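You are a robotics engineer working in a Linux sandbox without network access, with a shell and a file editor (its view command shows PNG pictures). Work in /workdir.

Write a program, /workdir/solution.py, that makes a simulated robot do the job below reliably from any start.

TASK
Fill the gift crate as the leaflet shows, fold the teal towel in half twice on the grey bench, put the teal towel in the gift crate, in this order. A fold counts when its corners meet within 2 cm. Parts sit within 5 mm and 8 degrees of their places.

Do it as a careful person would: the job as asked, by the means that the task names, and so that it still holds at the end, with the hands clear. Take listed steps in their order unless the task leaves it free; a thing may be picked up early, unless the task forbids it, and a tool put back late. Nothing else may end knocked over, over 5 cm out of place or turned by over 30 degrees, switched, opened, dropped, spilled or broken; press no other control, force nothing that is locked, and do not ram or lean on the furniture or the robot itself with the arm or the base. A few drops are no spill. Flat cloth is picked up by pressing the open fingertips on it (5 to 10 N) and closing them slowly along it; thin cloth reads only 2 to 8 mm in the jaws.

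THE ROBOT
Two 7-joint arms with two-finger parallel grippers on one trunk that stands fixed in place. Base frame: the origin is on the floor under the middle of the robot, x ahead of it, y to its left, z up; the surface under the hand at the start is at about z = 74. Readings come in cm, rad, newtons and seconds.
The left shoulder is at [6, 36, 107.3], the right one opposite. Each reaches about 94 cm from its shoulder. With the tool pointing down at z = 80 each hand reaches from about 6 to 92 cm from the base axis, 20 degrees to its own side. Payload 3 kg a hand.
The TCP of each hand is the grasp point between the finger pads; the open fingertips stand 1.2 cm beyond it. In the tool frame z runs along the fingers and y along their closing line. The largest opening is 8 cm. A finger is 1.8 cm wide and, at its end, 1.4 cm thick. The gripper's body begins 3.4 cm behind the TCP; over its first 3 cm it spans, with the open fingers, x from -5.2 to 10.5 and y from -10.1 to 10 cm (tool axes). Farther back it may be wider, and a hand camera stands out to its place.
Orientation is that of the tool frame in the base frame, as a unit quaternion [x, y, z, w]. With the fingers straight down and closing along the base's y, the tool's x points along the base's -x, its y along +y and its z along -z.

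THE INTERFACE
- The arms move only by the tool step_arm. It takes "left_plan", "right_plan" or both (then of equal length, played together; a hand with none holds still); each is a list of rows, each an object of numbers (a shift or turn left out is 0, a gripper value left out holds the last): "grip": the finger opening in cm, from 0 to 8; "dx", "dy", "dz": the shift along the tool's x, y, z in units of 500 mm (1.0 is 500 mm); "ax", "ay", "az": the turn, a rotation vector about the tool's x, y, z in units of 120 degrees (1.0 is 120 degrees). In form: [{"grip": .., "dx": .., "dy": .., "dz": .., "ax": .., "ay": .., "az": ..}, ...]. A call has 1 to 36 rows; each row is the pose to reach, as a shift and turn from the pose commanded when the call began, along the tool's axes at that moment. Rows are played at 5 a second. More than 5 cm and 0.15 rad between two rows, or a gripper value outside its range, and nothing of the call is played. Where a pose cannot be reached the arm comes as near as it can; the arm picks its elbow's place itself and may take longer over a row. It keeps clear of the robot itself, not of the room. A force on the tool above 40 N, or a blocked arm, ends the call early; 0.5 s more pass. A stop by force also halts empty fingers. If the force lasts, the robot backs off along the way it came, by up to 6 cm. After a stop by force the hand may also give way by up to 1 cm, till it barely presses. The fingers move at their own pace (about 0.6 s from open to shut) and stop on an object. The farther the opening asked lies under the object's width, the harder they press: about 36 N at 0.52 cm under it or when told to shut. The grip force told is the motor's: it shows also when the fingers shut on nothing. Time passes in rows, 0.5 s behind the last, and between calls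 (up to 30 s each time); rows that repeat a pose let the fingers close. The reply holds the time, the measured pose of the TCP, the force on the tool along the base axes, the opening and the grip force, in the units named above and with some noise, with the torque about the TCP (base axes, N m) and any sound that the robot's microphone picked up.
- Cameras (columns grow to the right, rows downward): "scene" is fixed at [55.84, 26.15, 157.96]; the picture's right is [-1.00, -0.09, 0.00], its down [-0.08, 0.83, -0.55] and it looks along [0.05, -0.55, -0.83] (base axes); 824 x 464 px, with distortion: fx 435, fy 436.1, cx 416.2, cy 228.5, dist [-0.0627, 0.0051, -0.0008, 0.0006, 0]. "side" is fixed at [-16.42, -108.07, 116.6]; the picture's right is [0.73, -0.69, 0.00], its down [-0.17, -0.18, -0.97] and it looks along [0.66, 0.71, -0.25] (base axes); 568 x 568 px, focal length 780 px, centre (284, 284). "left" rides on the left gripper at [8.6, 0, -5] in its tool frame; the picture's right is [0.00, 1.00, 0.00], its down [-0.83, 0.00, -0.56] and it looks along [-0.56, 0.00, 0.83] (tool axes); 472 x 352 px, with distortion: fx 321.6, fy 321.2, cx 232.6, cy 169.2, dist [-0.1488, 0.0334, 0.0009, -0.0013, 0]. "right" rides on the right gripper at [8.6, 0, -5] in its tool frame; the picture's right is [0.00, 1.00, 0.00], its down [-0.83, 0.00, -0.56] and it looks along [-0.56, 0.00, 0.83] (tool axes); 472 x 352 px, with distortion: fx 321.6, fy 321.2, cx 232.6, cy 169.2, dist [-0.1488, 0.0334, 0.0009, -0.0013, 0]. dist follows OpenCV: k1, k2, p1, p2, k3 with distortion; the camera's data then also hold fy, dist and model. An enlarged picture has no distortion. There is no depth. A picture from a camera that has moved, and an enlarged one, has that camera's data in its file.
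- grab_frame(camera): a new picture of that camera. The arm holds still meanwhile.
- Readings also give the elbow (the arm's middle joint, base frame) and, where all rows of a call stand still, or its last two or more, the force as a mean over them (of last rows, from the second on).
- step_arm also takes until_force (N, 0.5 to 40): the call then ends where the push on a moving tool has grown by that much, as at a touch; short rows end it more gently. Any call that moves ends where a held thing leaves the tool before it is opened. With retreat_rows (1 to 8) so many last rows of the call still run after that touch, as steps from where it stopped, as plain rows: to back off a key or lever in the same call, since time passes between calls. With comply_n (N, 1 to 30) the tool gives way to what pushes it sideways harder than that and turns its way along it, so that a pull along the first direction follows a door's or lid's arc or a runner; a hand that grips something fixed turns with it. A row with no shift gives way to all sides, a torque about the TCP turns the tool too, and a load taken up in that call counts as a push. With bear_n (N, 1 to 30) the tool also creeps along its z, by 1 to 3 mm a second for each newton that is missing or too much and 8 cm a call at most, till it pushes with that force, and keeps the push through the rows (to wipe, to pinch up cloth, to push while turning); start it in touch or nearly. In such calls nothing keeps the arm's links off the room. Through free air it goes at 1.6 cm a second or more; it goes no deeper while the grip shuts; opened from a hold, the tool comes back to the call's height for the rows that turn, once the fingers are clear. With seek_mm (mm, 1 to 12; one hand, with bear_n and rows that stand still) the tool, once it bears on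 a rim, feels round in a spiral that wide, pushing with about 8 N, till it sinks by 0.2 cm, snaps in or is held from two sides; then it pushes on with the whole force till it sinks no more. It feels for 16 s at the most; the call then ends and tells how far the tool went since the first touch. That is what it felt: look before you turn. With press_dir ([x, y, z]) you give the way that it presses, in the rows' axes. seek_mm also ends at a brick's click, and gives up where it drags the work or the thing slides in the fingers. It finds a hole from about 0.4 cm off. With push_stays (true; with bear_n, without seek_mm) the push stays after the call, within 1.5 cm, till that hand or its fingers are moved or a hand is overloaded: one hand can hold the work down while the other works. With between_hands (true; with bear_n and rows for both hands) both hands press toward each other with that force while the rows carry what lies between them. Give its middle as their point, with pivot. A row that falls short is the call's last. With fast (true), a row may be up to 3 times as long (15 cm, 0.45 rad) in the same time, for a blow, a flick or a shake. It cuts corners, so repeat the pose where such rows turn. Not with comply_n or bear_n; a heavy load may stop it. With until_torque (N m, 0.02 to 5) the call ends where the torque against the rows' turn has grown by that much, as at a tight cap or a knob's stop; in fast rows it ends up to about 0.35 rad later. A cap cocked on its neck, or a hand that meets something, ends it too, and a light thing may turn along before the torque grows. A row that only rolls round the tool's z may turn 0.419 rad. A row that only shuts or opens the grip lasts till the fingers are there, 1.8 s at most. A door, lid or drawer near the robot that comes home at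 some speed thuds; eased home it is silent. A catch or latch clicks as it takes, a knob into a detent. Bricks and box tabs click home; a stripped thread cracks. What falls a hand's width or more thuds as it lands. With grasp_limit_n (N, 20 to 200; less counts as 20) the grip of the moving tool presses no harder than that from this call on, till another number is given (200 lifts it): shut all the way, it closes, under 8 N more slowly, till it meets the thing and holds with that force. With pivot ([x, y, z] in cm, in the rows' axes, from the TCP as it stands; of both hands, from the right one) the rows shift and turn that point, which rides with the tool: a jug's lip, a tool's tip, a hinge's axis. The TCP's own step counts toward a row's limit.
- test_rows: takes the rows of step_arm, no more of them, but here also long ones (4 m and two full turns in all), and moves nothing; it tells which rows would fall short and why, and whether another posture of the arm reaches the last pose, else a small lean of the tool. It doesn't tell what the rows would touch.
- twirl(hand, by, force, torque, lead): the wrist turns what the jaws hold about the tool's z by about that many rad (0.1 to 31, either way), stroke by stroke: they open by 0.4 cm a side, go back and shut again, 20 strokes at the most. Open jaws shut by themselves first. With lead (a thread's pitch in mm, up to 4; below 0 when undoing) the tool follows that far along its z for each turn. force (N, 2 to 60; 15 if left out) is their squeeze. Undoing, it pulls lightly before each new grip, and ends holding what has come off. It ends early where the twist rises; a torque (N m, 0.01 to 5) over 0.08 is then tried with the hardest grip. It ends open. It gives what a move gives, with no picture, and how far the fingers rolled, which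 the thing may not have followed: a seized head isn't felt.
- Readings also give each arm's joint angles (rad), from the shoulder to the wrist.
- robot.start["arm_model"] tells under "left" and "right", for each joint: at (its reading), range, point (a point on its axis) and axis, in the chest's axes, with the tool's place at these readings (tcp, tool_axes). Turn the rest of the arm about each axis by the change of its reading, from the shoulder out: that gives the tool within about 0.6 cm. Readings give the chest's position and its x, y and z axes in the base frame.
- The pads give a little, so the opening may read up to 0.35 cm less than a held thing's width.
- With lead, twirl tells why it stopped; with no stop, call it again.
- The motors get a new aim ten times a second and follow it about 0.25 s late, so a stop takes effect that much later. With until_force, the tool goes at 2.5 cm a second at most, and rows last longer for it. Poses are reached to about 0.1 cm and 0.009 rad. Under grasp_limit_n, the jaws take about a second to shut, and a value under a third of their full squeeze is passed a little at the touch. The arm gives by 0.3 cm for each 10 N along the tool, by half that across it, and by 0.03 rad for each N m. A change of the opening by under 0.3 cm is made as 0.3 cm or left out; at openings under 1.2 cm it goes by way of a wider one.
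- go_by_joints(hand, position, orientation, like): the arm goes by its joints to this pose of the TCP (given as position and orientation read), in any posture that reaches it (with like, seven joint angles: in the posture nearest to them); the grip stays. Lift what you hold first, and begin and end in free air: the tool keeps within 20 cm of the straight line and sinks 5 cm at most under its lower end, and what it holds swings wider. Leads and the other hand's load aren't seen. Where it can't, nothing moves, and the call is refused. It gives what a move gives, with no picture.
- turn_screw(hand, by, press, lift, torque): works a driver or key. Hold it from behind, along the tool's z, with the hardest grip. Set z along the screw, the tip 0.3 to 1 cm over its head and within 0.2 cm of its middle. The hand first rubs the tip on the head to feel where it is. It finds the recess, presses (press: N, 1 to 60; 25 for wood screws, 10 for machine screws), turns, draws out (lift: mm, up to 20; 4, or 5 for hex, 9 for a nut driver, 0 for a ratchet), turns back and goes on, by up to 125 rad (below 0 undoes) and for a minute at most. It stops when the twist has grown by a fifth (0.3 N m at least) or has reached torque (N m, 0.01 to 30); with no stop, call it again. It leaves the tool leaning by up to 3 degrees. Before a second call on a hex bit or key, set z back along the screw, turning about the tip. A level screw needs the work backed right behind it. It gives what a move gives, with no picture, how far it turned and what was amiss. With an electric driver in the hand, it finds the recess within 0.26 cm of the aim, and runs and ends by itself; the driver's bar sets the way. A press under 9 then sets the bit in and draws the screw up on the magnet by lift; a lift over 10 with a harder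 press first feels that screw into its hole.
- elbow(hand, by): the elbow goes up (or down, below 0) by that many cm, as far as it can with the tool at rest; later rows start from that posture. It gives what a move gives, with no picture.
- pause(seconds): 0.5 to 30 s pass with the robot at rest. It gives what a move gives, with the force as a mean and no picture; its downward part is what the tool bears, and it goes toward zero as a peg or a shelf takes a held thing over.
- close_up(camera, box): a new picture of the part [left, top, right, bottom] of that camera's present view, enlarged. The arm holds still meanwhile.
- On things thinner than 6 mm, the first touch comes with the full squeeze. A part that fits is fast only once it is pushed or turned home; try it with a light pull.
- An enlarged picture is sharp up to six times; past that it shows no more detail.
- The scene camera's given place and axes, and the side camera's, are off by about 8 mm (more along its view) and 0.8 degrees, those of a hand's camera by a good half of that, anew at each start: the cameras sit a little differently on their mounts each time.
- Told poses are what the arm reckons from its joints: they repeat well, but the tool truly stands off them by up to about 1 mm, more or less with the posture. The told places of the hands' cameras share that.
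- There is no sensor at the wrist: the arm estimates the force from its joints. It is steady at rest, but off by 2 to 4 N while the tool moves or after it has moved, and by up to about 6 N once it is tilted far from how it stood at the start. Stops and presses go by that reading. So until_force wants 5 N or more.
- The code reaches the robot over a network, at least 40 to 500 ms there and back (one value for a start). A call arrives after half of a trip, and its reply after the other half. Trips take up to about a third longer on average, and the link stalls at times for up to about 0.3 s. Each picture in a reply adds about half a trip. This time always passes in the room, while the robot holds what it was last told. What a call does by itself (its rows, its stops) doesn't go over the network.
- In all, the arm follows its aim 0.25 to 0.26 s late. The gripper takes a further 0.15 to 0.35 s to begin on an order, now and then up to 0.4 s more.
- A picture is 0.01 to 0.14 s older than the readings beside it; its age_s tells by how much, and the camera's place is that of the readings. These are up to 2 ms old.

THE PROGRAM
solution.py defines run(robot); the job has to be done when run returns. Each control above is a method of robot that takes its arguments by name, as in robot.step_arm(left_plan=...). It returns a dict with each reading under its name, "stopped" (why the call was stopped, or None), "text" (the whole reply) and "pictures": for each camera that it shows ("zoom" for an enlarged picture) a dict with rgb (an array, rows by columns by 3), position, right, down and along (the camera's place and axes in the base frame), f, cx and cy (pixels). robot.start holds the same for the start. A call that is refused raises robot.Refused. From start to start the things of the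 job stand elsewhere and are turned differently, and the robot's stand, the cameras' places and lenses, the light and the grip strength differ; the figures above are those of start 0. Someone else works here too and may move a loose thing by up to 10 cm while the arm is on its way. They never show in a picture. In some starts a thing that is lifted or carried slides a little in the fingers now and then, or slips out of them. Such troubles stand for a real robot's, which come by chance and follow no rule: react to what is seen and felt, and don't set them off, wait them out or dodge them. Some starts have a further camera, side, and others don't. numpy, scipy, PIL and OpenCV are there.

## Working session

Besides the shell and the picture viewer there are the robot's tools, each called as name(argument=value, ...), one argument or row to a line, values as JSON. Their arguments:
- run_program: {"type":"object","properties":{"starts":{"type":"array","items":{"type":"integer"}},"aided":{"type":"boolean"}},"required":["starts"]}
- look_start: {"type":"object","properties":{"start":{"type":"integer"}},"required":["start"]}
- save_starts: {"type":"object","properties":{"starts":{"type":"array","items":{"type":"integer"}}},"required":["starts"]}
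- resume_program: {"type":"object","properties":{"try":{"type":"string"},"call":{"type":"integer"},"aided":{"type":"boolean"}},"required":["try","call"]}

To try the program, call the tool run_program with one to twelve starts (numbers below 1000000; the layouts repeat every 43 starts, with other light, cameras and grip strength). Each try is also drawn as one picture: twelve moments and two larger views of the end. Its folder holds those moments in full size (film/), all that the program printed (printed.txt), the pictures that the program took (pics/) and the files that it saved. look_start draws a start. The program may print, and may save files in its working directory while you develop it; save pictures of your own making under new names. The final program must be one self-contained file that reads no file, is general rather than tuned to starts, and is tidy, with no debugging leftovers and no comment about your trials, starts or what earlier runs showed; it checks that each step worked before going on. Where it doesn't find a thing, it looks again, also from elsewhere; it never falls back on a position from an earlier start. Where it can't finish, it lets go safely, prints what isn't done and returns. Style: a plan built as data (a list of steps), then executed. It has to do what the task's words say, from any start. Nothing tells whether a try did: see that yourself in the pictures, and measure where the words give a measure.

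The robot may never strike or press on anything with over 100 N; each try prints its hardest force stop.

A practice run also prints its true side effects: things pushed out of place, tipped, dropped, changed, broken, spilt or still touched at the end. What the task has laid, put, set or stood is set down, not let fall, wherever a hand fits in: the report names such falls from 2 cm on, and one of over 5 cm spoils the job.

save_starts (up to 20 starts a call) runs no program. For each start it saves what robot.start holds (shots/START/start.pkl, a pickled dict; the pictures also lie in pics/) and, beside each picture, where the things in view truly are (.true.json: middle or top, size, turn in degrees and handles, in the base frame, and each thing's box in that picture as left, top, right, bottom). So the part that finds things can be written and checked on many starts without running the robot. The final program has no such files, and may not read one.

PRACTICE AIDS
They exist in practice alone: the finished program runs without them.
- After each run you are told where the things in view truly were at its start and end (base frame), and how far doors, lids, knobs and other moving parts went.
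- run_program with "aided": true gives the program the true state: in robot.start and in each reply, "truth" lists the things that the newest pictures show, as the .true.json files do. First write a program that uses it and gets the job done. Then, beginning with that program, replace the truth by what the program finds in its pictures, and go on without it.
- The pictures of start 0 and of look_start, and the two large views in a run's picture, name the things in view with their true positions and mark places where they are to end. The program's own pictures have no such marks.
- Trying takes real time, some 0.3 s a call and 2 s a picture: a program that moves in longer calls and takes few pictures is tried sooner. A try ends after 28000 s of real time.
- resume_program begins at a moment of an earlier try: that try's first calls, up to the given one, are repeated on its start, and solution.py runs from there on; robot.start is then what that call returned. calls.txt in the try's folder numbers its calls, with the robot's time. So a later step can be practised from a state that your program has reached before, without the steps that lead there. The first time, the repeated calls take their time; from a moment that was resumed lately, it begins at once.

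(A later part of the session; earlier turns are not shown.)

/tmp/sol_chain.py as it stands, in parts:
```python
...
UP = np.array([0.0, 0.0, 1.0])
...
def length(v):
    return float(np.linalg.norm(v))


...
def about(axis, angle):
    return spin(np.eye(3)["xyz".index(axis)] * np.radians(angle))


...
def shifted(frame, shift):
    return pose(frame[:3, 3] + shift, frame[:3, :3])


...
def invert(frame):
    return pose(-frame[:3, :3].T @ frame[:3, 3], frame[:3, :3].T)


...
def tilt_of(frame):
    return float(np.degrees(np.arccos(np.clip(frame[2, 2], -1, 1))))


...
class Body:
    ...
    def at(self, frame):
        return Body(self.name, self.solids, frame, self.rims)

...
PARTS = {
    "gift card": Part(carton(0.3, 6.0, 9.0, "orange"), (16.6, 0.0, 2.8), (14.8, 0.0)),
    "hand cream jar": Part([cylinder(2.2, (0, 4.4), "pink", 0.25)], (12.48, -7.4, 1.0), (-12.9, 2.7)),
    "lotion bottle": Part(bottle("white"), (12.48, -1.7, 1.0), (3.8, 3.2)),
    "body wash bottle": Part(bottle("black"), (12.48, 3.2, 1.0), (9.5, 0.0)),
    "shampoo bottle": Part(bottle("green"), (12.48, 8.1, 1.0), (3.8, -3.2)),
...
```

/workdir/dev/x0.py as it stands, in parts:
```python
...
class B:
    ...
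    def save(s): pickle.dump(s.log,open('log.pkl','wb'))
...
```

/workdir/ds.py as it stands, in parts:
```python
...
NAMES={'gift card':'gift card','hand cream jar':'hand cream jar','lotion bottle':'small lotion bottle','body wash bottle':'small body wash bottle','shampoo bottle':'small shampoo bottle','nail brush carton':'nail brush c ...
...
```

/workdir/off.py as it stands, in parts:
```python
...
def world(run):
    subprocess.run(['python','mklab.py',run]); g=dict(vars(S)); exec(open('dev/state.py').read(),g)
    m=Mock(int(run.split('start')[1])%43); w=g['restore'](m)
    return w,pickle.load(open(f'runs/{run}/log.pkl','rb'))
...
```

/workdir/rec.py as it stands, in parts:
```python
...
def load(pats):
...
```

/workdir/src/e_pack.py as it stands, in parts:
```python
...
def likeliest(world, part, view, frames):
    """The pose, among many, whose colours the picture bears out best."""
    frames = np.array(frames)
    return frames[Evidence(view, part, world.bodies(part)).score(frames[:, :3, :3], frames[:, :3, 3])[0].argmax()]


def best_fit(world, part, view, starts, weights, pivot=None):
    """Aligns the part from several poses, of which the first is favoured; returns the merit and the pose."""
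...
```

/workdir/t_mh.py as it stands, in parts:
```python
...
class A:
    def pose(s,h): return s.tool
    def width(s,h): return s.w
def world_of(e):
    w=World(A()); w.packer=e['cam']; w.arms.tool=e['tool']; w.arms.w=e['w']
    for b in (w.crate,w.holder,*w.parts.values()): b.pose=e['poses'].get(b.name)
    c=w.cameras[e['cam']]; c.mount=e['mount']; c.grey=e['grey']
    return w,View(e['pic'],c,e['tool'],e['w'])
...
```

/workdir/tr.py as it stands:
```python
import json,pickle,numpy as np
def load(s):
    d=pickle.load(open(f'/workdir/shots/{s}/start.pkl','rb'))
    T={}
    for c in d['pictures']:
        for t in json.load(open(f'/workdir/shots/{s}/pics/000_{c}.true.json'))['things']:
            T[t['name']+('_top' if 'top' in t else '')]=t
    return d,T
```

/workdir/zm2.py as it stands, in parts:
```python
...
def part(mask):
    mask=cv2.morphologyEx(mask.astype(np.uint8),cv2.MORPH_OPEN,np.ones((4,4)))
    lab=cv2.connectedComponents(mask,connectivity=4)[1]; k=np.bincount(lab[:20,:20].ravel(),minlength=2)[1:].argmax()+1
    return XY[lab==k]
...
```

```bash
cd /workdir && cat src/d_world.py
```

```text
# ---------------------------------------------------------------- what stands where

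SEARCH_LEVELS = (0.0, HOLDER_FLOOR, 1.0, HOLDER_TOP, INSERT_TOP)


class World:
    """The things on the bench as they were last seen, and the ways of looking for them."""

    def __init__(self, arms):
        self.arms, self.cameras = arms, {hand: Camera() for hand in HANDS}
        self.crate, self.holder = make_crate(), make_holder()
        self.parts = {name: Body(name, part.solids) for name, part in PARTS.items()}
        self.packed, self.misses, self.packer, self.just_found = set(), [], None, None
        self.middle = self.front = self.site = self.towel_spot = self.skew = None
        self.open_sides = {}                # for each fold, the way from its crease to the edges that meet

    def bodies(self, but=None):
        things = (self.crate, self.holder, *self.parts.values())
        return [body for body in things if body.pose is not None and not (but and body.name == but.name)]

    def bench(self):
        """A frame where the crate's middle was at first, whose x points to the back of the bench."""
        if self.middle is not None:
            return self.middle
        yaw, place = yaw_of(self.crate.pose), self.crate.pose[:3, 3]
        yaw += 180 * (abs(wrap(yaw - bearing(place))) > 90)
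        if self.holder.pose is not None:
            yaw += wrap(yaw_of(self.holder.pose) - yaw, 180) / 2
        return standing(place, BENCH_Z, yaw)

    def leaflet(self):
        """A leaning board in front of where the leaflet stands, behind the crate and the holder."""
        bench = self.bench()
        back = max(apply(invert(bench) @ body.pose, [(-end, 0, 0), (end, 0, 0)])[:, 0].max()
                   for body, end in ((self.crate, 17.3), (self.holder, 16.0)) if body.pose is not None)
        board = box((0, 20), (-62, 28), (0, 33), "bench")
        return Body("leaflet", [board], bench @ pose((back + 3.0, 0, 0), about("y", 36)))

    def on_bench(self, origin, rays):
        """How far inside the range where the job's things can be the rays meet the bench."""
        hits = origin + rays * (BENCH_Z - origin[2]) / np.minimum(rays[:, 2:], -1e-3)
        x, y, _ = apply(invert(self.bench()), hits).T
        return np.minimum(34 - np.abs(x), 65 - np.abs(y))

    def seat(self, part):
        return self.crate.pose @ pose(PARTS[part.name].seat)

    def is_seated(self, part):
        off = invert(self.seat(part)) @ part.pose
        turned = 0 if part.round else abs(wrap(yaw_of(off), 180))
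        return length(off[:2, 3]) < 0.6 and abs(off[2, 3]) < 0.45 and max(tilt_of(off), turned) < 7

    def note(self, part):
        """Parts in their places ride with the crate from now on."""
        self.packed.discard(part.name)
        if self.is_seated(part):
            self.packed.add(part.name)
            part.pose = self.seat(part)

    def put_crate(self, frame):
        self.crate.pose = frame
        for name in self.packed:
            self.parts[name].pose = self.seat(self.parts[name])

    def parking(self, hand):
        left = 46 if self.crate.pose is None else min(self.bench()[1, 3] + 52, 46)
        return pose((46, left, 111) if hand == "left" else (42, -56, 111), tool_axes(0))

    def park(self, hand):
        """Takes the open hand up and out of the other's way."""
        if length((self.arms.pose(hand) - self.parking(hand))[:3, 3]) > 3:
            self.arms.travel(hand, self.parking(hand), 8)
            if self.arms.is_wound(hand):
                self.arms.unwind(hand)

    # ------------------------------------------------------------ looking

    def look(self, hand):
        picture = self.arms.call("grab_frame", camera=hand)["pictures"][hand]
        return View(picture, self.cameras[hand], self.arms.pose(hand), self.arms.width(hand))

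    def look_closely(self, hand, target, radius):
        view = self.look(hand)
        middle, half = view.project(target[None])[0], radius / length(target - view.position) * view.focal * (1, 0.75)
        corners = np.clip([middle - half, middle + half], 0, view.size)
        picture = self.arms.call("close_up", camera=hand, box=corners.ravel().tolist())["pictures"]["zoom"]
        return View(picture, view.camera, view.tool, self.arms.width(hand))

    def look_around(self, hand, target, distance, turns, steepest=-20):
        views = []
        for turn in turns:
            self.arms.travel(hand, viewpoint(hand, target, distance, turn, steepest))
            views.append(self.look(hand))
        return views

    def survey(self):
        """Finds the crate, the holder and the parts."""
        for reach, side, pitch in ((44, 22, -8), (46, 16, 15), (34, 30, -20)):
            views = []
            for hand, y in zip(HANDS, (side, -side)):
                self.arms.travel(hand, pose((reach, y, 114), tool_axes(0, pitch)), 8)
                views.append(self.look(hand))
            if self.find_crate(views):
                middle = apply(self.bench(), (0, -11, 0))
                self.packer = min(HANDS, key=lambda hand: length(middle - SHOULDER[hand]))
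                self.park(other(self.packer))
                if self.calibrate(self.packer, views):
                    break
        else:
            raise Failed("the crate was not found")
        self.take_stock()
        self.middle = self.bench()

    def find_crate(self, views):
        found = search(self.crate, views, [], lambda origin, rays: 1, [0.0], False)
        if found and found[0][1] > 50 * len(views):
            self.put_crate(found[0][0])
            return True
        return False

    def calibrate(self, hand, earlier=()):
        """Learns how the hand's camera sits on its mount from views of the crate."""
        camera, middle = self.cameras[hand], self.crate.pose[:3, 3] + UP * 3
        turns = (-65, 0, 65) if hand == self.packer else SIGN[hand] * np.array((-70, -25, 20))
        views = self.look_around(hand, middle, 38, turns)
        views += self.look_around(hand, apply(self.bench(), (0, -16, 4)), 42, (35, -35)) * (hand == self.packer)
        earlier = [view for view in earlier if view.camera is camera]
        for chosen in (views + earlier, views):
            camera.mount = np.zeros(6)
            share = align(self.crate, chosen, self.bodies(self.crate), freedom(self.crate.pose),
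                          (2, 1, 0.5, 0.25, 0.25), camera)
            self.put_crate(self.crate.pose)
            camera.calibrated = share > 0.65
            if camera.calibrated or not self.find_crate(views):
                break
        return camera.calibrated

    def follow_crate(self, views):
        """Brings the crate's pose up to date if it is near where it was."""
        crate = self.crate.at(self.crate.pose)
        share = align(crate, views, self.bodies(crate), freedom(crate.pose, slide=0.5, turn=0.03))
        if share > 0.4:
            self.put_crate(crate.pose)
        return share > 0.4

    def relocate_crate(self, hand, load=None):
        """Finds the crate anew; load is the part that the hand holds meanwhile."""
        if load:
            hold = invert(load.pose) @ self.arms.pose(hand)
            self.arms.move(hand, at_height(self.arms.pose(hand), SAFE_Z + 6))
        for distance, turns in ((40, (-30, 30)), (52, (-50, 0, 50))):
            views = self.look_around(hand, self.crate.pose[:3, 3], distance, turns)
            for view in views if load else ():
                view.in_front.append(load.at(view.tool @ invert(hold)))
            if self.follow_crate(views) or (self.find_crate(views) and self.follow_crate(views)):
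                return views
        raise Failed("the crate was not found again")

    def find_holder(self, views):
        """Tries the poses that pairs of parts in their pockets would give the holder."""
        loose = [part for part in self.parts.values() if part.pose is not None and part.name not in self.packed]
        stock = np.array([(*PARTS[part.name].stock, 0) for part in loose])
        seen = np.array([(*part.pose[:2, 3], BENCH_Z) for part in loose])
        guesses = []
        for a, b in combinations(range(len(loose)), 2):
            axes = about("z", bearing(seen[b] - seen[a]) - bearing(stock[b] - stock[a]))
            frame = pose((seen[a] + seen[b] - axes @ (stock[a] + stock[b])) / 2, axes)
            guesses.append((np.minimum(np.linalg.norm(apply(frame, stock) - seen, axis=1), 1.5).sum(), frame))
        frames = [frame for _, frame in sorted(guesses, key=lambda guess: guess[0])[:2]]
        best = 0.3
        for frame in frames + [self.holder.pose] * (self.holder.pose is not None):
            holder = self.holder.at(frame)
            share = align(holder, views, self.bodies(holder), freedom(frame, slide=0.7, turn=0.05))
            if share > best:
                best, self.holder.pose = share, holder.pose

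    def take_stock(self):
        """Finds the parts that stand to the right of the crate; the least colourful ones come last."""
        views = self.look_around(self.packer, apply(self.bench(), (0, -22, 4)), 42, (-35, 35))
        order = sorted(self.parts.values(), key=lambda part: {"black": 1, "white": 2}.get(part.solids[0].colour, 0))
        for part in order:
            self.find(part, views, False)
        self.find_holder(views)
        for part in order:
            if part.pose is None or self.stand(part, views) < 0.35:
                self.locate(part)

    def levels(self, part):
        """The heights on which the part can rest where it is, the likeliest first."""
        foot = np.append(part.middle[:2], BENCH_Z + 0.3)
        if self.crate.distance(foot) < 0 or length((self.seat(part) - part.pose)[:2, 3]) < 1:
            return PARTS[part.name].seat[2], CRATE_FLOOR, INSERT_TOP
        if self.holder.pose is None or self.holder.distance(foot) < 0:
            return HOLDER_FLOOR, HOLDER_TOP
        return 0.0,

    def stand(self, part, views):
        """Aligns a part that is known to stand upright."""
        part.pose = standing(part.middle, BENCH_Z + self.levels(part)[0], yaw_of(part.pose))
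        return align(part, views, self.bodies(part), freedom(part.pose))

    def settle(self, part, views):
        """Aligns the part freely, and rests it on a level if it all but stands or lies there."""
        others = self.bodies(part)
        share = align(part, views, others, freedom(part.pose, 1.0, 1.0, 0.2, 0.2), (0.8, 0.4, 0.2, 0.2))
        up, middle = part.pose[2, :3], part.middle
        sides = [UP, -UP, unit(up * (1, 1, 0))] if part.round else [*np.eye(3), *-np.eye(3)]
        side = max(sides, key=lambda side: side @ up)
        axes = Rotation.align_vectors([UP], [part.pose[:3, :3] @ side])[0].as_matrix() @ part.pose[:3, :3]
        rise, best = length(side * (*part.half[:2], part.height / 2)), share - 0.1 * (side @ up > 0.985)
        for level in self.levels(part) if side @ up > 0.85 else ():
            lift = BENCH_Z + level + rise - middle[2]
            resting = part.at(pose(middle + UP * lift, axes) @ pose(-UP * part.height / 2))
            fit = align(resting, views, others, freedom(resting.pose), (0.4, 0.2)) if abs(lift) < 1.1 else 0.0
            if fit - 0.05 * abs(lift) > best:
                best, share, part.pose = fit - 0.05 * abs(lift), fit, resting.pose
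        return share

    def find(self, part, views, tumbled):
        """Searches the views for the part; a tumbled one may lie in any way."""
        others, best, tried = self.bodies(part), 0.0, []
        found = search(part, views, others, self.on_bench, SEARCH_LEVELS[:5 if tumbled else 2], tumbled)
        for frame, score in found:
            if score < 0.4 * found[0][1] or any(np.abs(frame - old)[:3, 2:].max() < 0.25 for old in tried):
                continue
            tried.append(frame)
            fitted = part.at(frame)
            share = self.settle(fitted, views) if tumbled else self.stand(fitted, views)
            turn = upturn(fitted, views, others) if tumbled and len(part.solids) == 1 else 0
            if turn:
                fitted.pose = fitted.turned(about("x", turn))
                share = self.settle(fitted, views)
            colours, cover = agreement(fitted, views, others)
            quality = share ** 2 * (colours + 0.4) * cover ** 0.5
            if share > 0.35 and colours > -0.2 and quality > best:
                best, part.pose = quality, fitted.pose
        if best:
            self.note(part)
        return best > 0

    def confirm(self, part, views):
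        """Refines the part's pose and says whether it still is where it was."""
        fitted = part.at(part.pose)
        share = align(fitted, views, self.bodies(part), freedom(part.pose, slide=0.3, turn=0.06))
        if share < 0.5 or length(fitted.middle - part.middle) > 0.8:
            return False
        part.pose = fitted.pose
        return True

    def locate(self, part):
        """Looks for the part round its last place, then farther off, and checks its neighbours too."""
        bench = self.bench()
        near = apply(bench, (0, -22, 3)) if part.pose is None else np.append(part.middle[:2], BENCH_Z + 3)
        elsewhere = [apply(bench, (x, y, 2)) for x, y in ((0, -26), (-4, 0), (0, 24), (0, -46), (16, -12))]
        self.packed.discard(part.name)
        for spot, distance in [(near, 32)] + [(spot, 46) for spot in elsewhere]:
            for _ in range(2):
                views = self.look_around(self.packer, spot, distance, (-60, 60), 0)
                views += self.look_around(self.packer, spot, distance, (0,))
                self.review(views, part)
                if not self.find(part, views, True):
                    break
                if distance < 40 and length(part.middle - spot) < 9:
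                    self.just_found = part
                    return
                spot, distance = part.middle, 32
        raise Failed(f"the {part.name} was not found")

    def review(self, views, sought):
        """Checks the other things that the views show."""
        def shown(body):
            return sum(len(visible_edges(view, body, self.bodies(body))[0]) for view in views)

        if shown(self.crate) > 300 and not self.follow_crate(views):
            self.relocate_crate(self.packer)
        for part in self.parts.values():
            if part is not sought and part.pose is not None and part.name not in self.packed:
                if shown(part) > 30 and not self.confirm(part, views):
                    self.find(part, views, True)
        self.find_holder(views)
```

```bash
cd /workdir && diff -r bak/src15 src | head -400; ls bak/src15
```

```text
diff -r bak/src15/b_sight.py src/b_sight.py
17c17
<     "black": ((0, 360), (0, 0.12), (-4, -0.95)),
---
>     "black": ((0, 360), (0, 0.2), (-4, -0.95)),
22a23
> UPRIGHT, LYING, ASKEW = range(3)
68c69
<         self.fingers = make_hand(opening, tool, slack=0.25)
---
>         self.in_front = [make_hand(opening, tool, slack=0.25)]      # what rides along before the lens
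79a81,82
>         level = np.clip(100 * self.tint[..., 2] + 150, 0, 255).astype(np.uint8)
>         self.glow = np.clip((level - cv2.medianBlur(level, 31).astype(float) - 6) / 10, 0, 1)   # brighter than around
118c121
<         return cast([*bodies, self.fingers], self.position, rays)
---
>         return cast([*bodies, *self.in_front], self.position, rays)
264c267
<         explained = likeness_each(view.tint, expected)
---
>         explained = likeness_each(view.tint, expected) * (1 - view.glow * (expected == "bench"))
268,272c271,280
<     def seeds(self, count, chance, in_range):
<         """Rays through unexplained pixels, each with a point of the body that has this colour."""
<         telling = ~np.isin(self.colours, ("white", "black"))
<         weight = np.maximum(self.maps - 0.3, 0).reshape(len(self.colours), -1) * telling[:, None]
<         weight = (weight * in_range(self.view.position, self.rays)).ravel().astype(float)
---
>     def seeds(self, count, chance, inside, any_colour):
>         """Rays through unexplained pixels, each with a point of the body that has this colour.
> 
>         There is much white and black around, so these count only well inside the range, and for a half at most.
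>         """
>         plain = np.isin(self.colours, ("white", "black"))
>         weight = np.maximum(self.maps - 0.3, 0).reshape(len(plain), -1)
>         weight *= inside(self.view.position, self.rays) > np.where(plain, 15, 0)[:, None]
>         weight[plain] *= any_colour * min(1, (weight[~plain].sum() + 2) / (weight[plain].sum() + 2))
>         weight = weight.ravel().astype(float)
302,303c310,311
< def climb(rate, axes, places, free, chance):
<     """Lets the best of many poses improve by ever smaller chance steps; upright ones stay upright."""
---
> def climb(rate, axes, places, kinds, chance):
>     """Lets the best poses of each kind improve by ever smaller chance steps; those on a level stay there."""
305c313
<     for keep, shift in ((48, 0.9), (36, 0.7), (24, 0.5), (16, 0.4), (12, 0.3), (8, 0.2), (6, 0.15), (6, 0.1)):
---
>     for keep, shift in ((24, 0.9), (18, 0.7), (12, 0.5), (8, 0.4), (6, 0.3), (4, 0.2), (3, 0.15), (3, 0.1)):
307,308c315,316
<         order = np.r_[order[free[order]][:keep // 2], order[~free[order]][:keep // 2]]
<         brood = 360 // len(order)
---
>         order = np.concatenate([order[kinds[order] == kind][:keep] for kind in np.unique(kinds)])
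>         brood = 180 * max(2, len(np.unique(kinds))) // len(order)
312c320
<         steps[~free[parents], 2:5] = 0
---
>         steps[kinds[parents] != ASKEW, 2:5] = 0
314c322
<         places, free = places[parents] + steps[:, :3], free[parents]
---
>         places, kinds = places[parents] + steps[:, :3], kinds[parents]
317,318c325,326
<         axes, places, free, scores = axes[best], places[best], free[best], scores[best]
<     return axes, places, free, scores
---
>         axes, places, kinds, scores = axes[best], places[best], kinds[best], scores[best]
>     return axes, places, scores
321c329
< def search(body, views, others, in_range, levels, tumbled):
---
> def search(body, views, others, inside, levels, tumbled):
325c333,338
<     axes, middles, free = [], [], []
---
>     sides = np.array([about("y", 90) @ about("z", turn) for turn in (0, 90)])
> 
>     def underside(turns):
>         return (turns[:, 2] @ (evidence[0].points - lift).T).min(1)
> 
>     seeds = []
327,332c340,349
<         rays, spots = item.seeds((2400 if tumbled else 900) // len(views), chance, in_range)
<         if len(rays):
<             loose = chance.random(len(rays)) < 0.75 * tumbled
<             turns = Rotation.from_rotvec(UP * chance.uniform(0, 2 * np.pi, (len(rays), 1))).as_matrix()
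<             turns[loose] = Rotation.from_quat(chance.normal(size=(len(rays), 4))).as_matrix()[loose]
<             z = np.where(loose, 9.0 * chance.random(len(rays)) ** 1.5, chance.choice(levels, len(rays)) + spots[:, 2])
---
>         rays, spots = item.seeds((4500 if tumbled else 900) // len(views), chance, inside, tumbled)
>         count = len(rays)
>         if count:
>             kinds = chance.choice([UPRIGHT, LYING, ASKEW], count, p=(0.15, 0.45, 0.4) if tumbled else (1, 0, 0))
>             turns = Rotation.from_rotvec(UP * chance.uniform(0, 2 * np.pi, (count, 1))).as_matrix()
>             turns[kinds == LYING] = (turns @ chance.choice(sides, count))[kinds == LYING]
>             turns[kinds == ASKEW] = Rotation.from_quat(chance.normal(size=(count, 4))).as_matrix()[kinds == ASKEW]
>             spots = np.einsum("mij,mj->mi", turns, spots - lift)
>             z = np.where(kinds == ASKEW, 9.0 * chance.random(count) ** 1.5,
>                          chance.choice(levels, count) + spots[:, 2] - underside(turns))
334,337c351,352
<             axes.append(turns)
<             middles.append(hits - np.einsum("mij,mj->mi", turns, spots - lift))
<             free.append(loose)
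<     if not axes:
---
>             seeds.append((turns, hits - spots, kinds))
>     if not seeds:
342,345c357,358
<         lowest = centres[:, 2] + (turns[:, 2] @ (evidence[0].points - lift).T).min(1)
<         places = centres - turns @ lift
<         total = sum(item.score(turns, places)[0] * weight for item, weight in zip(evidence, nearness))
<         return total - 20 * np.maximum(BENCH_Z - 0.1 - lowest, 0)
---
>         total = sum(item.score(turns, centres - turns @ lift)[0] * weight for item, weight in zip(evidence, nearness))
>         return total - 20 * np.maximum(BENCH_Z - 0.1 - centres[:, 2] - underside(turns), 0)
347c360
<     axes, middles, free, scores = climb(rate, np.vstack(axes), np.vstack(middles), np.concatenate(free), chance)
---
>     axes, middles, scores = climb(rate, *map(np.concatenate, zip(*seeds)), chance)
diff -r bak/src15/c_arms.py src/c_arms.py
97c97
<         self.robot, self.readings = robot, dict(robot.start)
---
>         self.robot, self.readings, self.knocks = robot, dict(robot.start), 0
101a102
>         self.knocks += any(words in (reply.get("stopped") or "") for words in ("passed its limit", "something outside"))
diff -r bak/src15/d_world.py src/d_world.py
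14c14
<         self.front = self.site = self.towel_spot = self.skew = None
---
>         self.middle = self.front = self.site = self.towel_spot = self.skew = None
22c22,24
<         """A frame under the crate's middle whose x points to the back of the bench."""
---
>         """A frame where the crate's middle was at first, whose x points to the back of the bench."""
>         if self.middle is not None:
>             return self.middle
38c40
<         """Which rays meet the part of the bench where the job's things can be."""
---
>         """How far inside the range where the job's things can be the rays meet the bench."""
41c43
<         return (np.abs(x) < 34) & (np.abs(y) < 65)
---
>         return np.minimum(34 - np.abs(x), 65 - np.abs(y))
64c66
<         left = 46 if self.crate.pose is None else min(self.crate.pose[1, 3] + 52, 46)
---
>         left = 46 if self.crate.pose is None else min(self.bench()[1, 3] + 52, 46)
109a112
>         self.middle = self.bench()
143c146,150
<     def relocate_crate(self, hand):
---
>     def relocate_crate(self, hand, load=None):
>         """Finds the crate anew; load is the part that the hand holds meanwhile."""
>         if load:
>             hold = invert(load.pose) @ self.arms.pose(hand)
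>             self.arms.move(hand, at_height(self.arms.pose(hand), SAFE_Z + 6))
145a153,154
>             for view in views if load else ():
>                 view.in_front.append(load.at(view.tool @ invert(hold)))
197c206
<         up, middle, best = part.pose[2, :3], part.middle, share - 0.1
---
>         up, middle = part.pose[2, :3], part.middle
201,202c210,211
<         rise = length(side * (*part.half[:2], part.height / 2))
<         for level in self.levels(part) if side @ up > 0.985 else ():
---
>         rise, best = length(side * (*part.half[:2], part.height / 2)), share - 0.1 * (side @ up > 0.985)
>         for level in self.levels(part) if side @ up > 0.85 else ():
226c235
<             if share > 0.35 and quality > best:
---
>             if share > 0.35 and colours > -0.2 and quality > best:
diff -r bak/src15/e_pack.py src/e_pack.py
183c183
<     """Tool poses that take the held part to above the goal, as low as the things on the way allow."""
---
>     """Tool poses that take the held part to above the goal: low, yet clear even if it slides to the fingertips."""
185a186
>     sag = np.clip(TIP - load[:, 2].min(), 2.2, 4.0)
193c194
<         tools[:, 2, 3] += np.maximum(1.8 - relief.gaps(apply_each(tools, load), 2).min(1),
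---
>         tools[:, 2, 3] += np.maximum(sag - relief.gaps(apply_each(tools, load), 2).min(1),
216,217c217,219
<     """Aligns the part from several poses, of which the first is favoured; returns the share and the pose."""
<     fits = []
---
>     """Aligns the part from several poses, of which the first is favoured; returns the merit and the pose."""
>     fits, others = [], world.bodies(part)
>     evidence = Evidence(view, part, others)
220,221c222,224
<         share = align(fitted, [view], world.bodies(part), weights, (1.0, 0.5, 0.3, 0.2), pivot=pivot)
<         fits.append((share - 0.06 * bool(fits), fitted.pose))
---
>         share = align(fitted, [view], others, weights, (1.0, 0.5, 0.3, 0.2), pivot=pivot)
>         (colours,), (cover,) = evidence.score(fitted.pose[None, :3, :3], fitted.pose[None, :3, 3])
>         fits.append((share + 0.3 * colours / max(cover, 1e-6) - 0.06 * bool(fits), fitted.pose))
266a270,271
>     if len(part.solids) > 1 and world.arms.width(world.packer) < 2.6 and hold[2, 3] < 7.4:
>         hold = pose(UP * 8.2, hold[:3, :3])             # the bottle now hangs by its cap
275c280,281
<     share, frame = best_fit(world, part, view, [expected], weights(0.2, 0.05, 0.4, 0.01, 0.02, 0.005), tool[:3, 3])
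---
>     slid = [tipped(0, 0, slide) for slide in (0, 0.8, 1.6, 2.4, 3.2)]
>     merit, frame = best_fit(world, part, view, slid, weights(0.2, 0.05, 0.4, 0.01, 0.02, 0.005), tool[:3, 3])
280,282c286,288
<     if loose[0] > max(share + 0.04, 0.5):
<         share, frame = loose
<     part.pose = frame if share > 0.4 else expected
---
>     if loose[0] > max(merit + 0.08, 0.6):
>         merit, frame = loose
>     part.pose = frame if merit > 0.5 else expected
311c317
<             world.relocate_crate(hand)
---
>             world.relocate_crate(hand, part)
diff -r bak/src15/h_towel.py src/h_towel.py
206a207,208
>         if world.arms.knocks > 8:
>             raise Failed("the arms keep meeting something")
a_core.py
b_sight.py
c_arms.py
d_world.py
e_pack.py
f_cloth.py
g_nip.py
h_towel.py
i_fold.py
z_run.py
```

```bash
cd /workdir && mkdir -p /tmp/old/v && cp mock.py ds.py tr.py /tmp/old/ && cat bak/src15/*.py dev/hook.py dev/towel.py > /tmp/old/solution.py && cd /tmp/old && ln -sfn /workdir/shots shots && (OMP_NUM_THREADS=1 timeout 300 python mock.py 0 2>&1 | tail -n 5 | cut -c1-200; cut -d' ' -f2- trace.txt | cut -c1-130 | head -60)
```

```text
   cloth 43 [55.57 16.05] t 1747
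   cloth 44 [55.57 16.05] t 1779
Trouble: the towel does not come flat.
Not done: spread the towel; fold the towel in half; fold it in half again; push the towel to the crate's side; check that its corners meet; put the towel in the crate; check that it lies inside; check
calls 977 pics 111 151s
stock right worst 
gift card c0.2 w6.0 [ 0.35  0.   -3.  ] tw6 l0 tw-12 l0 direct dz0.0
  STOP ['bring'] force ([80.81317466602775, -25.182829943173616, 82.80020432714144], 0, [-0.0, 0.0, 0.0])
hand crea c4.4 w4.4 [0.35 0.   0.  ] tw3 l0 tw7 l0 direct dz1.2
lotion bo c1.9 w3.2 [ 0.  0. -3.] tw-27 l18 tw18 l18 direct dz0.0
  STOP ['bring'] force ([76.24353777409759, -26.522475508803847, 80.80196979976022], 0, [-0.0, 0.0, 0.0])
body wash c1.9 w3.2 [ 0.  0. -3.] tw6 l8 tw-75 l9 direct dz0.0
  STOP ['bring'] force ([76.55513646893114, -21.677067854870607, 80.80050832058416], 0, [-0.0, 0.0, 0.0])
shampoo b c1.3 w3.2 [ 0.  0. -3.] tw-5 l0 tw70 l0 direct dz0.0
  STOP ['bring'] force ([76.89489559751698, -16.78122770372465, 80.80794477960299], 0, [-0.0, 0.0, 0.0])
nail brus c1.8 w2.0 [ 0.   0.  -0.6] tw-10 l0 tw81 l0 direct dz0.0
  STOP ['bring'] force ([69.84430293315218, -31.514868080004216, 79.60086639956026], 0, [-0.0, 0.0, 0.0])
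lip balm c0.3 w1.9 [ 0.   0.  -1.8] tw53 l0 tw0 l0 direct dz0.0
  STOP ['bring'] force ([70.54153594494737, -22.75359295290219, 79.80219754740286], 0, [-0.0, 0.0, 0.0])
scent rol c0.5 w1.9 [ 0.35  0.   -1.5 ] tw6 l0 tw47 l0 direct dz0.0
  STOP ['bring'] force ([70.45209805937196, -26.003395262115806, 81.50298278139567], 0, [-0.0, 0.0, 0.0])
soap cart c2.5 w2.2 [ 0.   0.  -0.3] tw-81 l0 tw70 l0 direct dz0.0
  STOP ['bring'] force ([70.82244255043317, -17.457285051646107, 80.90344146958884], 0, [-0.0, 0.0, 0.0])
see L1 area 192 [13.86 22.78] gap 7.7 open 0 top 0 LOG 44
site [18. 40.] -0 front [ 45.4  -23.37] -2.0 [True, True]
see L1 area 191 [13.89 22.77] gap 7.7 open 0 top 0 LOG 47
chose -13.9 (-1, 1, 1.0) [('l', 1, 12, 0, 178), ('r', -1, 24, 0, 178)] 
pinch [('left', 0.5, 76.97, 0, 0, -22), ('right', 0.5, 76.97, 0, 0, 104)]
stretch 17.6 25.0
see L1 area 643 [22.03 29.72] gap 0.4 open 0 top 0 LOG 48
chose -20.9 (-1, 1, 6.0) [('l', 1, 12, 0, 178), ('r', -1, 24, 0, 178)] 
pinch [('left', 0.5, 76.97, 0, 0, -85), ('right', 0.5, 76.97, 0, 0, 54)]
stretch 24.8 25.0
see L1 area 869 [29.69 29.71] gap 0.4 open 0 top 0 LOG 49
chose 1.9 far -2 [('l', -1, 24, 0, -1), ('r', 1, 12, 12, -1)] drag 4
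see L1 area 868 [29.68 29.72] gap 0.4 open 0 top 0 LOG 50
chose 1.9 far -2 [('l', -1, 24, 0, -1), ('r', 1, 12, 12, -1)] drag 4
sight [0.07, 0.07]
pinch [('left', 0.5, 75.87, 0, 0, -83), ('right', 0.5, 75.87, 0, 0, 45)]
  unseen edge LOG 55
see L2 area 399 [13.77 29.72] gap 0.4 open 0 top 0 LOG 55
chose 0.1 far 88 [('l', -1, 24, 0, 88)] drag 0
sight [0.07]
pinch [('left', 0.9, 76.22, 0, 0, 23)]
sight [-0.08]
  RELOCATED crate
see L4 area 195 [13.34 14.94] gap 0.2 open 0 top 0 LOG 60
chose 0.0 shove [('l', 1, 0, 0, -2)] 
  SHOVED -2/-2 [-11.05 -19.33]
see L4 area 197 [13.45 15.04] gap 0.3 open 0 top 0 LOG 61
see L4 area 197 [13.44 15.07] gap 0.3 open 0 top 0 LOG 62
SPREAD est 2.14 true 0.00   LOG 66
SPOILED the towel's corners lie 2.1 cm apart
see L1 area 213 [13.96 15.75] gap 0.3 open 0 top 0 LOG 67
chose 0.3 None [('l', 1, 18, -12, 178)] 
pinch [('left', 1.5, 78.17, 0, 0, -60)]
  hung
see L1 area 214 [14.02 15.71] gap 0.3 open 0 top 0 LOG 68
chose 0.3 None [('l', 1, 18, -12, 178)] 
pinch [('left', 1.5, 78.17, 0, 0, -64)]
  hung
see L1 area 214 [14.02 15.71] gap 0.3 open 0 top 0 LOG 69
chose 0.3 None [('l', 1, 18, -12, 178)] 
pinch [('left', 1.5, 78.17, 0, 0, -58)]
  hung
```

```bash
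cd /workdir && cat t_mh2.py; echo ------; cat t_mh.py; echo -----; cat t_mh3.py | head -50; sed -n 120,300p src/b_sight.py
```

```text
from t_mh import *
rng=np.random.default_rng(0); R=[]; k0=int(sys.argv[1])
for k,e in list(enumerate(D))[k0::2]:
    if e['w']<1: continue
    w,v=world_of(e); p=w.parts[e['name']]; t=e['T'][NAMES[p.name]]
    real=length(p.middle-t['centre'])>.5
    rng=np.random.default_rng(k); s=0 if real or k%8<2 else rng.uniform(.6,3.4)
    p.pose=shifted(p.pose,UP*s)
    measure_hold(w,p,invert(p.pose)@e['tool'],v)
    R.append((k,s,length(p.middle-t['centre']),abs(tilt_of(p.pose)-t['tilt'])))
    if R[-1][2]>.7 or R[-1][3]>6: print(k,e['run'],p.name,'w%.1f'%e['w'],'slide %.2f after %.2f tilt err %.0f'%R[-1][1:])
R=np.array(R); print(len(R),'mean err',R[:,2].mean(),'p90',np.percentile(R[:,2],90),'unslid',R[R[:,1]==0,2].mean(),'tilt',R[:,3].mean())
------
import pickle,glob,sys,numpy as np
from solution import *
import solution as S
from ds import NAMES
np.set_printoptions(suppress=True,precision=2,linewidth=170)
import os
if not os.path.exists('held.pkl'):
    D=[]
    for f in sorted(glob.glob('runs/0[5-7]*_start*/log.pkl')):
        try: L=pickle.load(open(f,'rb'))
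        except Exception: continue
        if not L or not isinstance(L,list) or 'tag' not in L[0]: continue
        first=next((e for e in L if e['cam']==L[4]['cam']),None)
        for e in L:
            if e['tag'].split('/')[-1]=='bring' and e['T'] and 'poses' in e:
                nm=min(PARTS,key=lambda n:length(e['poses'][n][:3,3]+e['poses'][n][:3,2]*4-e['tool'][:3,3]))
                if NAMES[nm] in e['T']:
                    c=Camera(); View(first['pic'],c,first['tool'],8)
                    D.append(dict(e,run=f[5:-8],name=nm,grey=c.grey,T={NAMES[nm]:e['T'][NAMES[nm]]}))
    pickle.dump(D,open('held.pkl','wb'))
D=pickle.load(open('held.pkl','rb'))
class A:
    def pose(s,h): return s.tool
    def width(s,h): return s.w
def world_of(e):
    w=World(A()); w.packer=e['cam']; w.arms.tool=e['tool']; w.arms.w=e['w']
    for b in (w.crate,w.holder,*w.parts.values()): b.pose=e['poses'].get(b.name)
    c=w.cameras[e['cam']]; c.mount=e['mount']; c.grey=e['grey']
    return w,View(e['pic'],c,e['tool'],e['w'])
if __name__=='__main__':
    R=[]
    for k,e in enumerate(D):
        w,v=world_of(e); p=w.parts[e['name']]; t=e['T'][NAMES[p.name]]
        e0=length(p.middle-t['centre'])
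        if e0<0.4 and k%6: continue
        measure_hold(w,p,invert(p.pose)@e['tool'],v)
        R.append((k,e0,length(p.middle-t['centre']),abs(tilt_of(p.pose)-t['tilt'])))
        if R[-1][2]>.45 or R[-1][3]>5: print(k,e['run'],p.name,'w%.1f'%e['w'],'before %.2f after %.2f tilt err %.0f'%R[-1][1:])
    R=np.array(R); print(len(D),len(R),'slid',(R[:,1]>.4).sum(),'mean err',R[:,2].mean(),'p90',np.percentile(R[:,2],90)); print('slides',np.sort(R[R[:,1]>.8,1]))
-----
from t_mh import *
import rw
def cands(world,part,hold,view,others):
    tool = world.arms.pose(world.packer)
    expected, axes = tool @ invert(hold), np.kron(np.eye(2), tool[:3, :3])
    def tipped(pitch, roll, slide):
        return tool @ pose(axes=about("y", pitch) @ about("x", roll)) @ invert(tool) @ shifted(expected, -UP * slide)
    def weights(*spread):
        return axes @ np.diag(np.array(spread) ** -2.0) @ axes.T
    ev=Evidence(view,part,others)
    def fit(start,wt):
        q=part.at(start); sh=align(q,[view],others,wt,(1.0,.5,.3,.2),pivot=tool[:3,3]); a,c=ev.score(q.pose[None,:3,:3],q.pose[None,:3,3])
        return sh,a[0],c[0],q.pose
    G=list(product(range(-24, 25, 6), range(-15, 16, 5), np.arange(0, 3.7, 0.4)))
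    F=np.array([tipped(*c) for c in G]); sc=ev.score(F[:,:3,:3],F[:,:3,3])[0]
    tight,loose=weights(0.2, 0.05, 0.4, 0.01, 0.02, 0.005),weights(0.3, 0.15, 0.6, 0.08, 0.08, 0.01)
    out=[fit(expected,tight),fit(F[sc.argmax()],loose)]
    out+=[fit(tipped(pitch, roll, 0.6),loose) for pitch, roll in ((0, 0), (-12, 0), (12, 0), (0, -9), (0, 9))]
    out+=[fit(tipped(0,0,s),tight) for s in (0.8,1.6,2.4,3.2)]
    return out
R=[]; k0=int(sys.argv[1])
for k,e in list(enumerate(D))[k0::2]:
    if e['w']<1: continue
    w,v=world_of(e); p=w.parts[e['name']]; t=e['T'][NAMES[p.name]]
    real=length(p.middle-t['centre'])>.5
    rng=np.random.default_rng(k); s=0 if real or k%8<3 else rng.uniform(.6,3.4)
    p.pose=shifted(p.pose,UP*s); row=[]
    for others in (w.bodies(p),[]):
        row.append([(sh,a,c,length(p.at(f).middle-t['centre']),abs(tilt_of(f)-t['tilt'])) for sh,a,c,f in cands(w,p,invert(p.pose)@e['tool'],v,others)])
    R.append((k,s,np.array(row)))
pickle.dump(R,open('/tmp/mh%d.pkl'%k0,'wb'))
    def cast(self, bodies, rays):
        return cast([*bodies, *self.in_front], self.position, rays)


# ---------------------------------------------------------------- fitting shapes to edges

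def edge_points(solid, eye):
    """Points on the solid's rims and outlines, with their directions and the two faces that meet there."""
    step = max(0.2, length(eye - solid.centre) / 70)
    points, directions, faces = [], [], []

    def line(middle, axis, face, other_face):
        half = solid.half[axis] - 0.2
        for s in np.linspace(-half, half, int(2 * half / step) + 1) if half > 0 else ():
            points.append(middle + np.eye(3)[axis] * s)
            directions.append(np.eye(3)[axis])
            faces.append((face, other_face))

    ends = (-1, 1) if solid.half[2] else (1,)
    if solid.round:
        radius, way = solid.half[0], eye - solid.centre
        for end, angle in product(ends, np.linspace(0, 360, int(6.3 * radius / step) + 8, endpoint=False)):
            out = np.append(heading(angle), 0)
            points.append(out * radius + UP * end * solid.half[2])
            directions.append(np.cross(UP, out))
            faces.append((out, UP * end))
        for side in (-1, 1) if length(way[:2]) > 1.1 * radius else ():
            out = np.append(heading(bearing(way) + side * np.degrees(np.arccos(radius / length(way[:2])))), 0)
            line(out * radius, 2, out, np.zeros(3))
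    else:
        for (axis, a, b), side, end in product(((0, 1, 2), (1, 0, 2), (2, 0, 1)), (-1, 1), ends):
            face, other_face = np.eye(3)[a] * side, np.eye(3)[b] * end
            line((face + other_face) * solid.half, axis, face, other_face)
    return np.array(points) + solid.centre, np.array(directions), np.array(faces)


def visible_edges(view, body, others):
    """Where the body's colours border on something else: points, outward normals and both colours."""
    eye, solids = apply(invert(body.pose), view.position), body.solids + body.rims
    sets = [edge_points(solid, eye) for solid in solids]
    points, directions, faces = (np.concatenate(column) for column in zip(*sets))
    source = np.repeat(np.arange(len(solids)), [len(found[0]) for found in sets])
    normals = unit(np.cross(directions, points - eye))
    facing = np.einsum("nfk,nk->nf", faces, normals)
    normals *= np.where(facing.sum(1) < 0, -1, 1)[:, None]
    rounding = np.array([s.bevel for s in solids])[source] * (np.abs(facing).sum(1) - 1)
    own = np.array([s.colour for s in solids])[source]
    points, normals = apply(body.pose, points), normals @ body.pose[:3, :3].T
    keep = view.holds(view.project(points), 4)
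    points, normals, rounding, own, source = (x[keep] for x in (points, normals, rounding, own, source))
    if not keep.any():
        return points, normals, own, own
    distance = np.linalg.norm(points - view.position, axis=1)
    rays = [unit(points + normals * (distance * pixels / view.focal[0])[:, None] - view.position)
            for pixels in (-0.5, 0.5, 4.0)]
    depth, colour, owner = (found.reshape(3, -1) for found in view.cast([body, *others], np.vstack(rays)))
    clear = (owner[0] == 0) & (depth[1:] > distance - 0.8).all(0)
    border = (colour[0] == own) & (colour[1] != own) & (colour[2] != own)
    keep = clear & np.where(source < len(body.solids), border, (colour == own).all(0))
    return (points - normals * rounding[:, None])[keep], normals[keep], own[keep], colour[1][keep]


def match_edges(view, body, others, reach):
    """Looks up to reach cm across each expected edge: points, pixels per cm, misses in pixels, weights."""
    points, normals, own, beyond = visible_edges(view, body, others)
    if not len(points):
        return points, points, np.zeros(0), np.zeros(0)
    pixels = view.project(points)
    slopes = np.stack([view.project(points + axis * 0.01) - pixels for axis in np.eye(3)], -1) / 0.01
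    across = unit(np.linalg.solve(slopes @ slopes.transpose(0, 2, 1), slopes @ normals[..., None])[..., 0])
    slopes = np.einsum("np,npk->nk", across, slopes)
    span = int(np.clip(reach * np.median(np.linalg.norm(slopes, axis=1)), 3, 40))
    steps = np.arange(-span - 3, span + 4)
    rgb = view.colours_at(pixels[:, None] + across[:, None] * steps[:, None])
    mine = likeness_each(tint_of(rgb) - view.camera.grey, own, False)
    names, which = np.unique(beyond, return_inverse=True)
    distinct = 1 - likeness_each(np.array([typical_tint(name) for name in names])[which], own, False)
    contrast = np.linalg.norm(rgb[:, 4:-2] - rgb[:, 2:-4], axis=-1)
    peak = np.pad((contrast[:, 1:-1] >= contrast[:, :-2]) & (contrast[:, 1:-1] > contrast[:, 2:]), ((0, 0), (1, 1)))
    strength = np.tanh(contrast / (rgb[:, :-6] + rgb[:, 6:] + 20).mean(-1) * 5)
    inside = np.maximum(mine[:, :-6], mine[:, 1:-5])
    outside = np.minimum(mine[:, 6:], mine[:, 5:-1]) * distinct[:, None]
    score = peak * strength * (0.05 + inside) * (1.05 - outside)
    best = (score * np.exp(-0.7 * (steps[3:-3] / span) ** 2)).argmax(1).clip(1, 2 * span - 1)
    rows = np.arange(len(best))
    before, at, after = (contrast[rows, best + k] for k in (-1, 0, 1))
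    misses = best - span + np.clip((after - before) / np.maximum(2 * (2 * at - before - after), 1e-6), -0.5, 0.5)
    return points, slopes, misses, np.minimum(score[rows, best], 1)


def freedom(frame, slide=3.0, lift=0.001, lean=0.0001, turn=0.3):
    """How far a pose may be off, as a 6 x 6 matrix of weights; the frame's z is the lift's and turn's axis."""
    axes = np.kron(np.eye(2), frame[:3, :3])
    return axes @ np.diag(np.array([slide, slide, lift, lean, lean, turn]) ** -2.0) @ axes.T


def align(body, views, others, weights, reaches=(0.8, 0.4, 0.2), camera=None, pivot=None):
    """Moves the body, and the camera on its mount if one is given, until the edges agree.

    Returns the share of the expected edges that were found in place.
    """
    size, start = 12 if camera else 6, body.pose
    pivot = body.middle if pivot is None else pivot
    prior, moved, share = np.zeros((size, size)), np.zeros(size), 0.0
    prior[:6, :6] = weights
    if camera:
        prior[6:, 6:], moved[6:] = np.diag(MOUNT_ERROR ** -2.0), camera.mount
    for reach in reaches:
        rows, misses, trust, scales = [], [], [], []
        for view in views:
            points, slopes, miss, weight = match_edges(view, body, others, reach)
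            row = [slopes, np.cross(points - pivot - moved[:3], slopes)]
            if camera:
                axes = view.tool[:3, :3] * (view.camera is camera)
                row += [-slopes @ axes, -np.cross(points - view.position, slopes) @ axes]
            rows.append(np.hstack(row))
            misses.append(miss)
            trust.append(weight)
            scales.append(np.linalg.norm(slopes, axis=1))
        rows, misses, trust, scales = (np.concatenate(column) for column in (rows, misses, trust, scales))
        if len(rows) < 8:
            return 0.0
        step, noise = np.zeros(size), 0.6 + 0.02 * scales
        for width in np.geomspace(reach, 0.04, 6):
            left = (misses - rows @ step) / (noise + width * scales)
            weight = trust / (1 + left ** 2) ** 2 / (3 * noise) ** 2
            step = np.linalg.solve(prior + rows.T @ (rows * weight[:, None]),
                                   rows.T @ (misses * weight) - prior @ moved)
        moved += step
        body.pose = pose(pivot + moved[:3], spin(moved[3:6])) @ pose(-pivot) @ start
        if camera:
            camera.mount = moved[6:].copy()
        share = float(np.mean((trust > 0.15) & (np.abs(misses - rows @ step) < 1.0 + 0.07 * scales)))
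    return share


# ---------------------------------------------------------------- searching by colour

class Evidence:
    """Says how well poses of one body explain the colours that the other bodies leave unexplained."""

    def __init__(self, view, body, others):
        self.view = view
        self.points, self.normals, self.areas, colours = skin_of(body.name)
        self.colours, self.layer = np.unique(colours, return_inverse=True)
        self.rays = view.rays(view.grid.reshape(-1, 2))
        depth, expected, _ = (found.reshape(view.grid.shape[:2]) for found in view.cast(others, self.rays))
        explained = likeness_each(view.tint, expected) * (1 - view.glow * (expected == "bench"))
        self.maps = np.array([likeness(view.tint, colour) * (1.6 - explained) - 0.6 for colour in self.colours])
        self.depth = cv2.erode(depth.astype(np.float32), np.ones((2, 2)))

    def seeds(self, count, chance, inside, any_colour):
        """Rays through unexplained pixels, each with a point of the body that has this colour.

        There is much white and black around, so these count only well inside the range, and for a half at most.
        """
        plain = np.isin(self.colours, ("white", "black"))
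        weight = np.maximum(self.maps - 0.3, 0).reshape(len(plain), -1)
        weight *= inside(self.view.position, self.rays) > np.where(plain, 15, 0)[:, None]
        weight[plain] *= any_colour * min(1, (weight[~plain].sum() + 2) / (weight[plain].sum() + 2))
        weight = weight.ravel().astype(float)
        if weight.sum() < 1.5:
            return np.zeros((0, 3)), np.zeros((0, 3))
        layer, pixel = np.divmod(chance.choice(len(weight), count, p=weight / weight.sum()), len(self.rays))
        spots = np.zeros((count, 3))
        for k in np.unique(layer):
            spots[layer == k] = chance.choice(self.points[self.layer == k], np.sum(layer == k))
        return self.rays[pixel], spots

    def score(self, axes, places):
        """For each pose the evidence that it covers, and the part of the picture that shows it."""
        turned = axes.transpose(0, 2, 1).astype(np.float32)
        points = self.points.astype(np.float32) @ turned + places[:, None].astype(np.float32)
        eyes = np.einsum("mji,mj->mi", axes, self.view.position - places)
        facing = np.maximum(eyes @ self.normals.T - (self.points * self.normals).sum(1), 0)
        distance = np.sqrt((eyes ** 2).sum(1)[:, None] - 2 * eyes @ self.points.T + (self.points ** 2).sum(1))
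        pixels = self.view.project(points)
        column, row = np.moveaxis(np.clip((pixels + 0.5) / THIN, 0, self.view.size // THIN - 1).astype(int), -1, 0)
        shown = self.view.holds(pixels) & (distance < self.depth[row, column] + 0.3)
        cover = shown * self.areas * facing / distance ** 3
        return (cover * self.maps[self.layer, row, column]).sum(1), cover.sum(1)
```

```bash
cd /workdir && cat > t_mh5.py <<'EOF'
from t_mh import *
import importlib.util
def mh(world, part, hold, view, wide):
    tool = world.arms.pose(world.packer)
    if len(part.solids) > 1 and world.arms.width(world.packer) < 2.6 and hold[2, 3] < 7.4:
        hold = pose(UP * 8.2, hold[:3, :3])
    expected, axes = tool @ invert(hold), np.kron(np.eye(2), tool[:3, :3])
    def tipped(pitch, roll, slide):
        return tool @ pose(axes=about("y", pitch) @ about("x", roll)) @ invert(tool) @ shifted(expected, -UP * slide)
    def weights(*spread):
        return np.linalg.inv(axes @ np.diag(np.square(spread)) @ axes.T + np.diag([0, 0, wide**2, 0, 0, 0]))
    slid = [tipped(0, 0, slide) for slide in (0, 0.8, 1.6, 2.4, 3.2)]
    merit, frame = best_fit(world, part, view, slid, weights(0.2 if not wide else .12, 0.05, 0.4 if not wide else .2, 0.01, 0.02, 0.005), tool[:3, 3])
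    guess = likeliest(world, part, view, [tipped(*change) for change in product(
        range(-24, 25, 6), range(-15, 16, 5), np.arange(0, 3.3, 0.4))])
    starts = [guess] + [tipped(pitch, roll, 0.6) for pitch, roll in ((0, 0), (-12, 0), (12, 0), (0, -9), (0, 9))]
    loose = best_fit(world, part, view, starts, weights(0.3 if not wide else .2, 0.15, 0.6 if not wide else .3, 0.08, 0.08, 0.01), tool[:3, 3])
    k=0
    if loose[0] > max(merit + 0.08, 0.6):
        merit, frame = loose; k=1
    return (frame if merit > 0.5 else expected),k
R=[]; k0=int(sys.argv[1])
for k,e in list(enumerate(D))[k0::2]:
    if e['w']<1: continue
    w,v=world_of(e); p=w.parts[e['name']]; t=e['T'][NAMES[p.name]]
    real=length(p.middle-t['centre'])>.5
    rng=np.random.default_rng(k); s=0 if real or k%8<4 else rng.uniform(.6,3.4)
    p.pose=shifted(p.pose,UP*s); row=[k,s,real,list(PARTS).index(p.name),length((p.middle-t['centre'])[:2]),abs(p.middle-t['centre'])[2],0,0]
    for wide in (0,1.5):
        f,l=mh(w,p,invert(p.pose)@e['tool'],v,wide); d=p.at(f).middle-t['centre']
        row+=[length(d[:2]),abs(d[2]),abs(tilt_of(f)-t['tilt']),l]
    R.append(row)
np.save('/tmp/mh5_%d.npy'%k0,np.array(R))
EOF
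export OMP_NUM_THREADS=1; time (python t_mh5.py 0 & python t_mh5.py 1; wait); python - <<'EOF'
import numpy as np
np.set_printoptions(suppress=True,precision=2,linewidth=170)
R=np.vstack([np.load('/tmp/mh5_%d.npy'%k) for k in (0,1)])
for nm,m in (('unslid',(R[:,1]==0)&(R[:,2]==0)),('real',R[:,2]==1),('fake',R[:,1]>0)):
    print(nm,m.sum())
    for j,t in ((4,'prior'),(8,'cur'),(12,'wide')):
        X=R[m,j:j+4]; print('  ',t,'mean',X.mean(0),'p90',np.percentile(X,90,axis=0),'lat>.3',(X[:,0]>.3).sum(),'lat>.5',(X[:,0]>.5).sum())
EOF
```

```text
unslid 101
   prior mean [0.13 0.04 0.   0.  ] p90 [0.22 0.07 0.   0.  ] lat>.3 0 lat>.5 0
   cur mean [0.14 0.07 0.78 0.05] p90 [0.23 0.13 0.86 0.  ] lat>.3 4 lat>.5 2
   wide mean [0.13 0.07 0.78 0.05] p90 [0.21 0.14 0.86 0.  ] lat>.3 1 lat>.5 0
real 3
   prior mean [0.44 1.36 0.   0.  ] p90 [0.63 2.73 0.   0.  ] lat>.3 2 lat>.5 1
   cur mean [0.38 0.14 6.1  0.  ] p90 [ 0.61  0.3  13.61  0.  ] lat>.3 1 lat>.5 1
   wide mean [0.4  0.15 6.22 0.  ] p90 [ 0.61  0.32 13.6   0.  ] lat>.3 1 lat>.5 1
fake 103
   prior mean [0.12 2.14 0.   0.  ] p90 [0.2  3.17 0.   0.  ] lat>.3 1 lat>.5 0
   cur mean [0.14 0.36 1.02 0.06] p90 [0.24 0.94 0.84 0.  ] lat>.3 5 lat>.5 0
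   wide mean [0.13 0.3  0.93 0.09] p90 [0.21 1.01 0.77 0.  ] lat>.3 1 lat>.5 0
real	2m42.313s
user	5m8.818s
sys	0m1.084s
```

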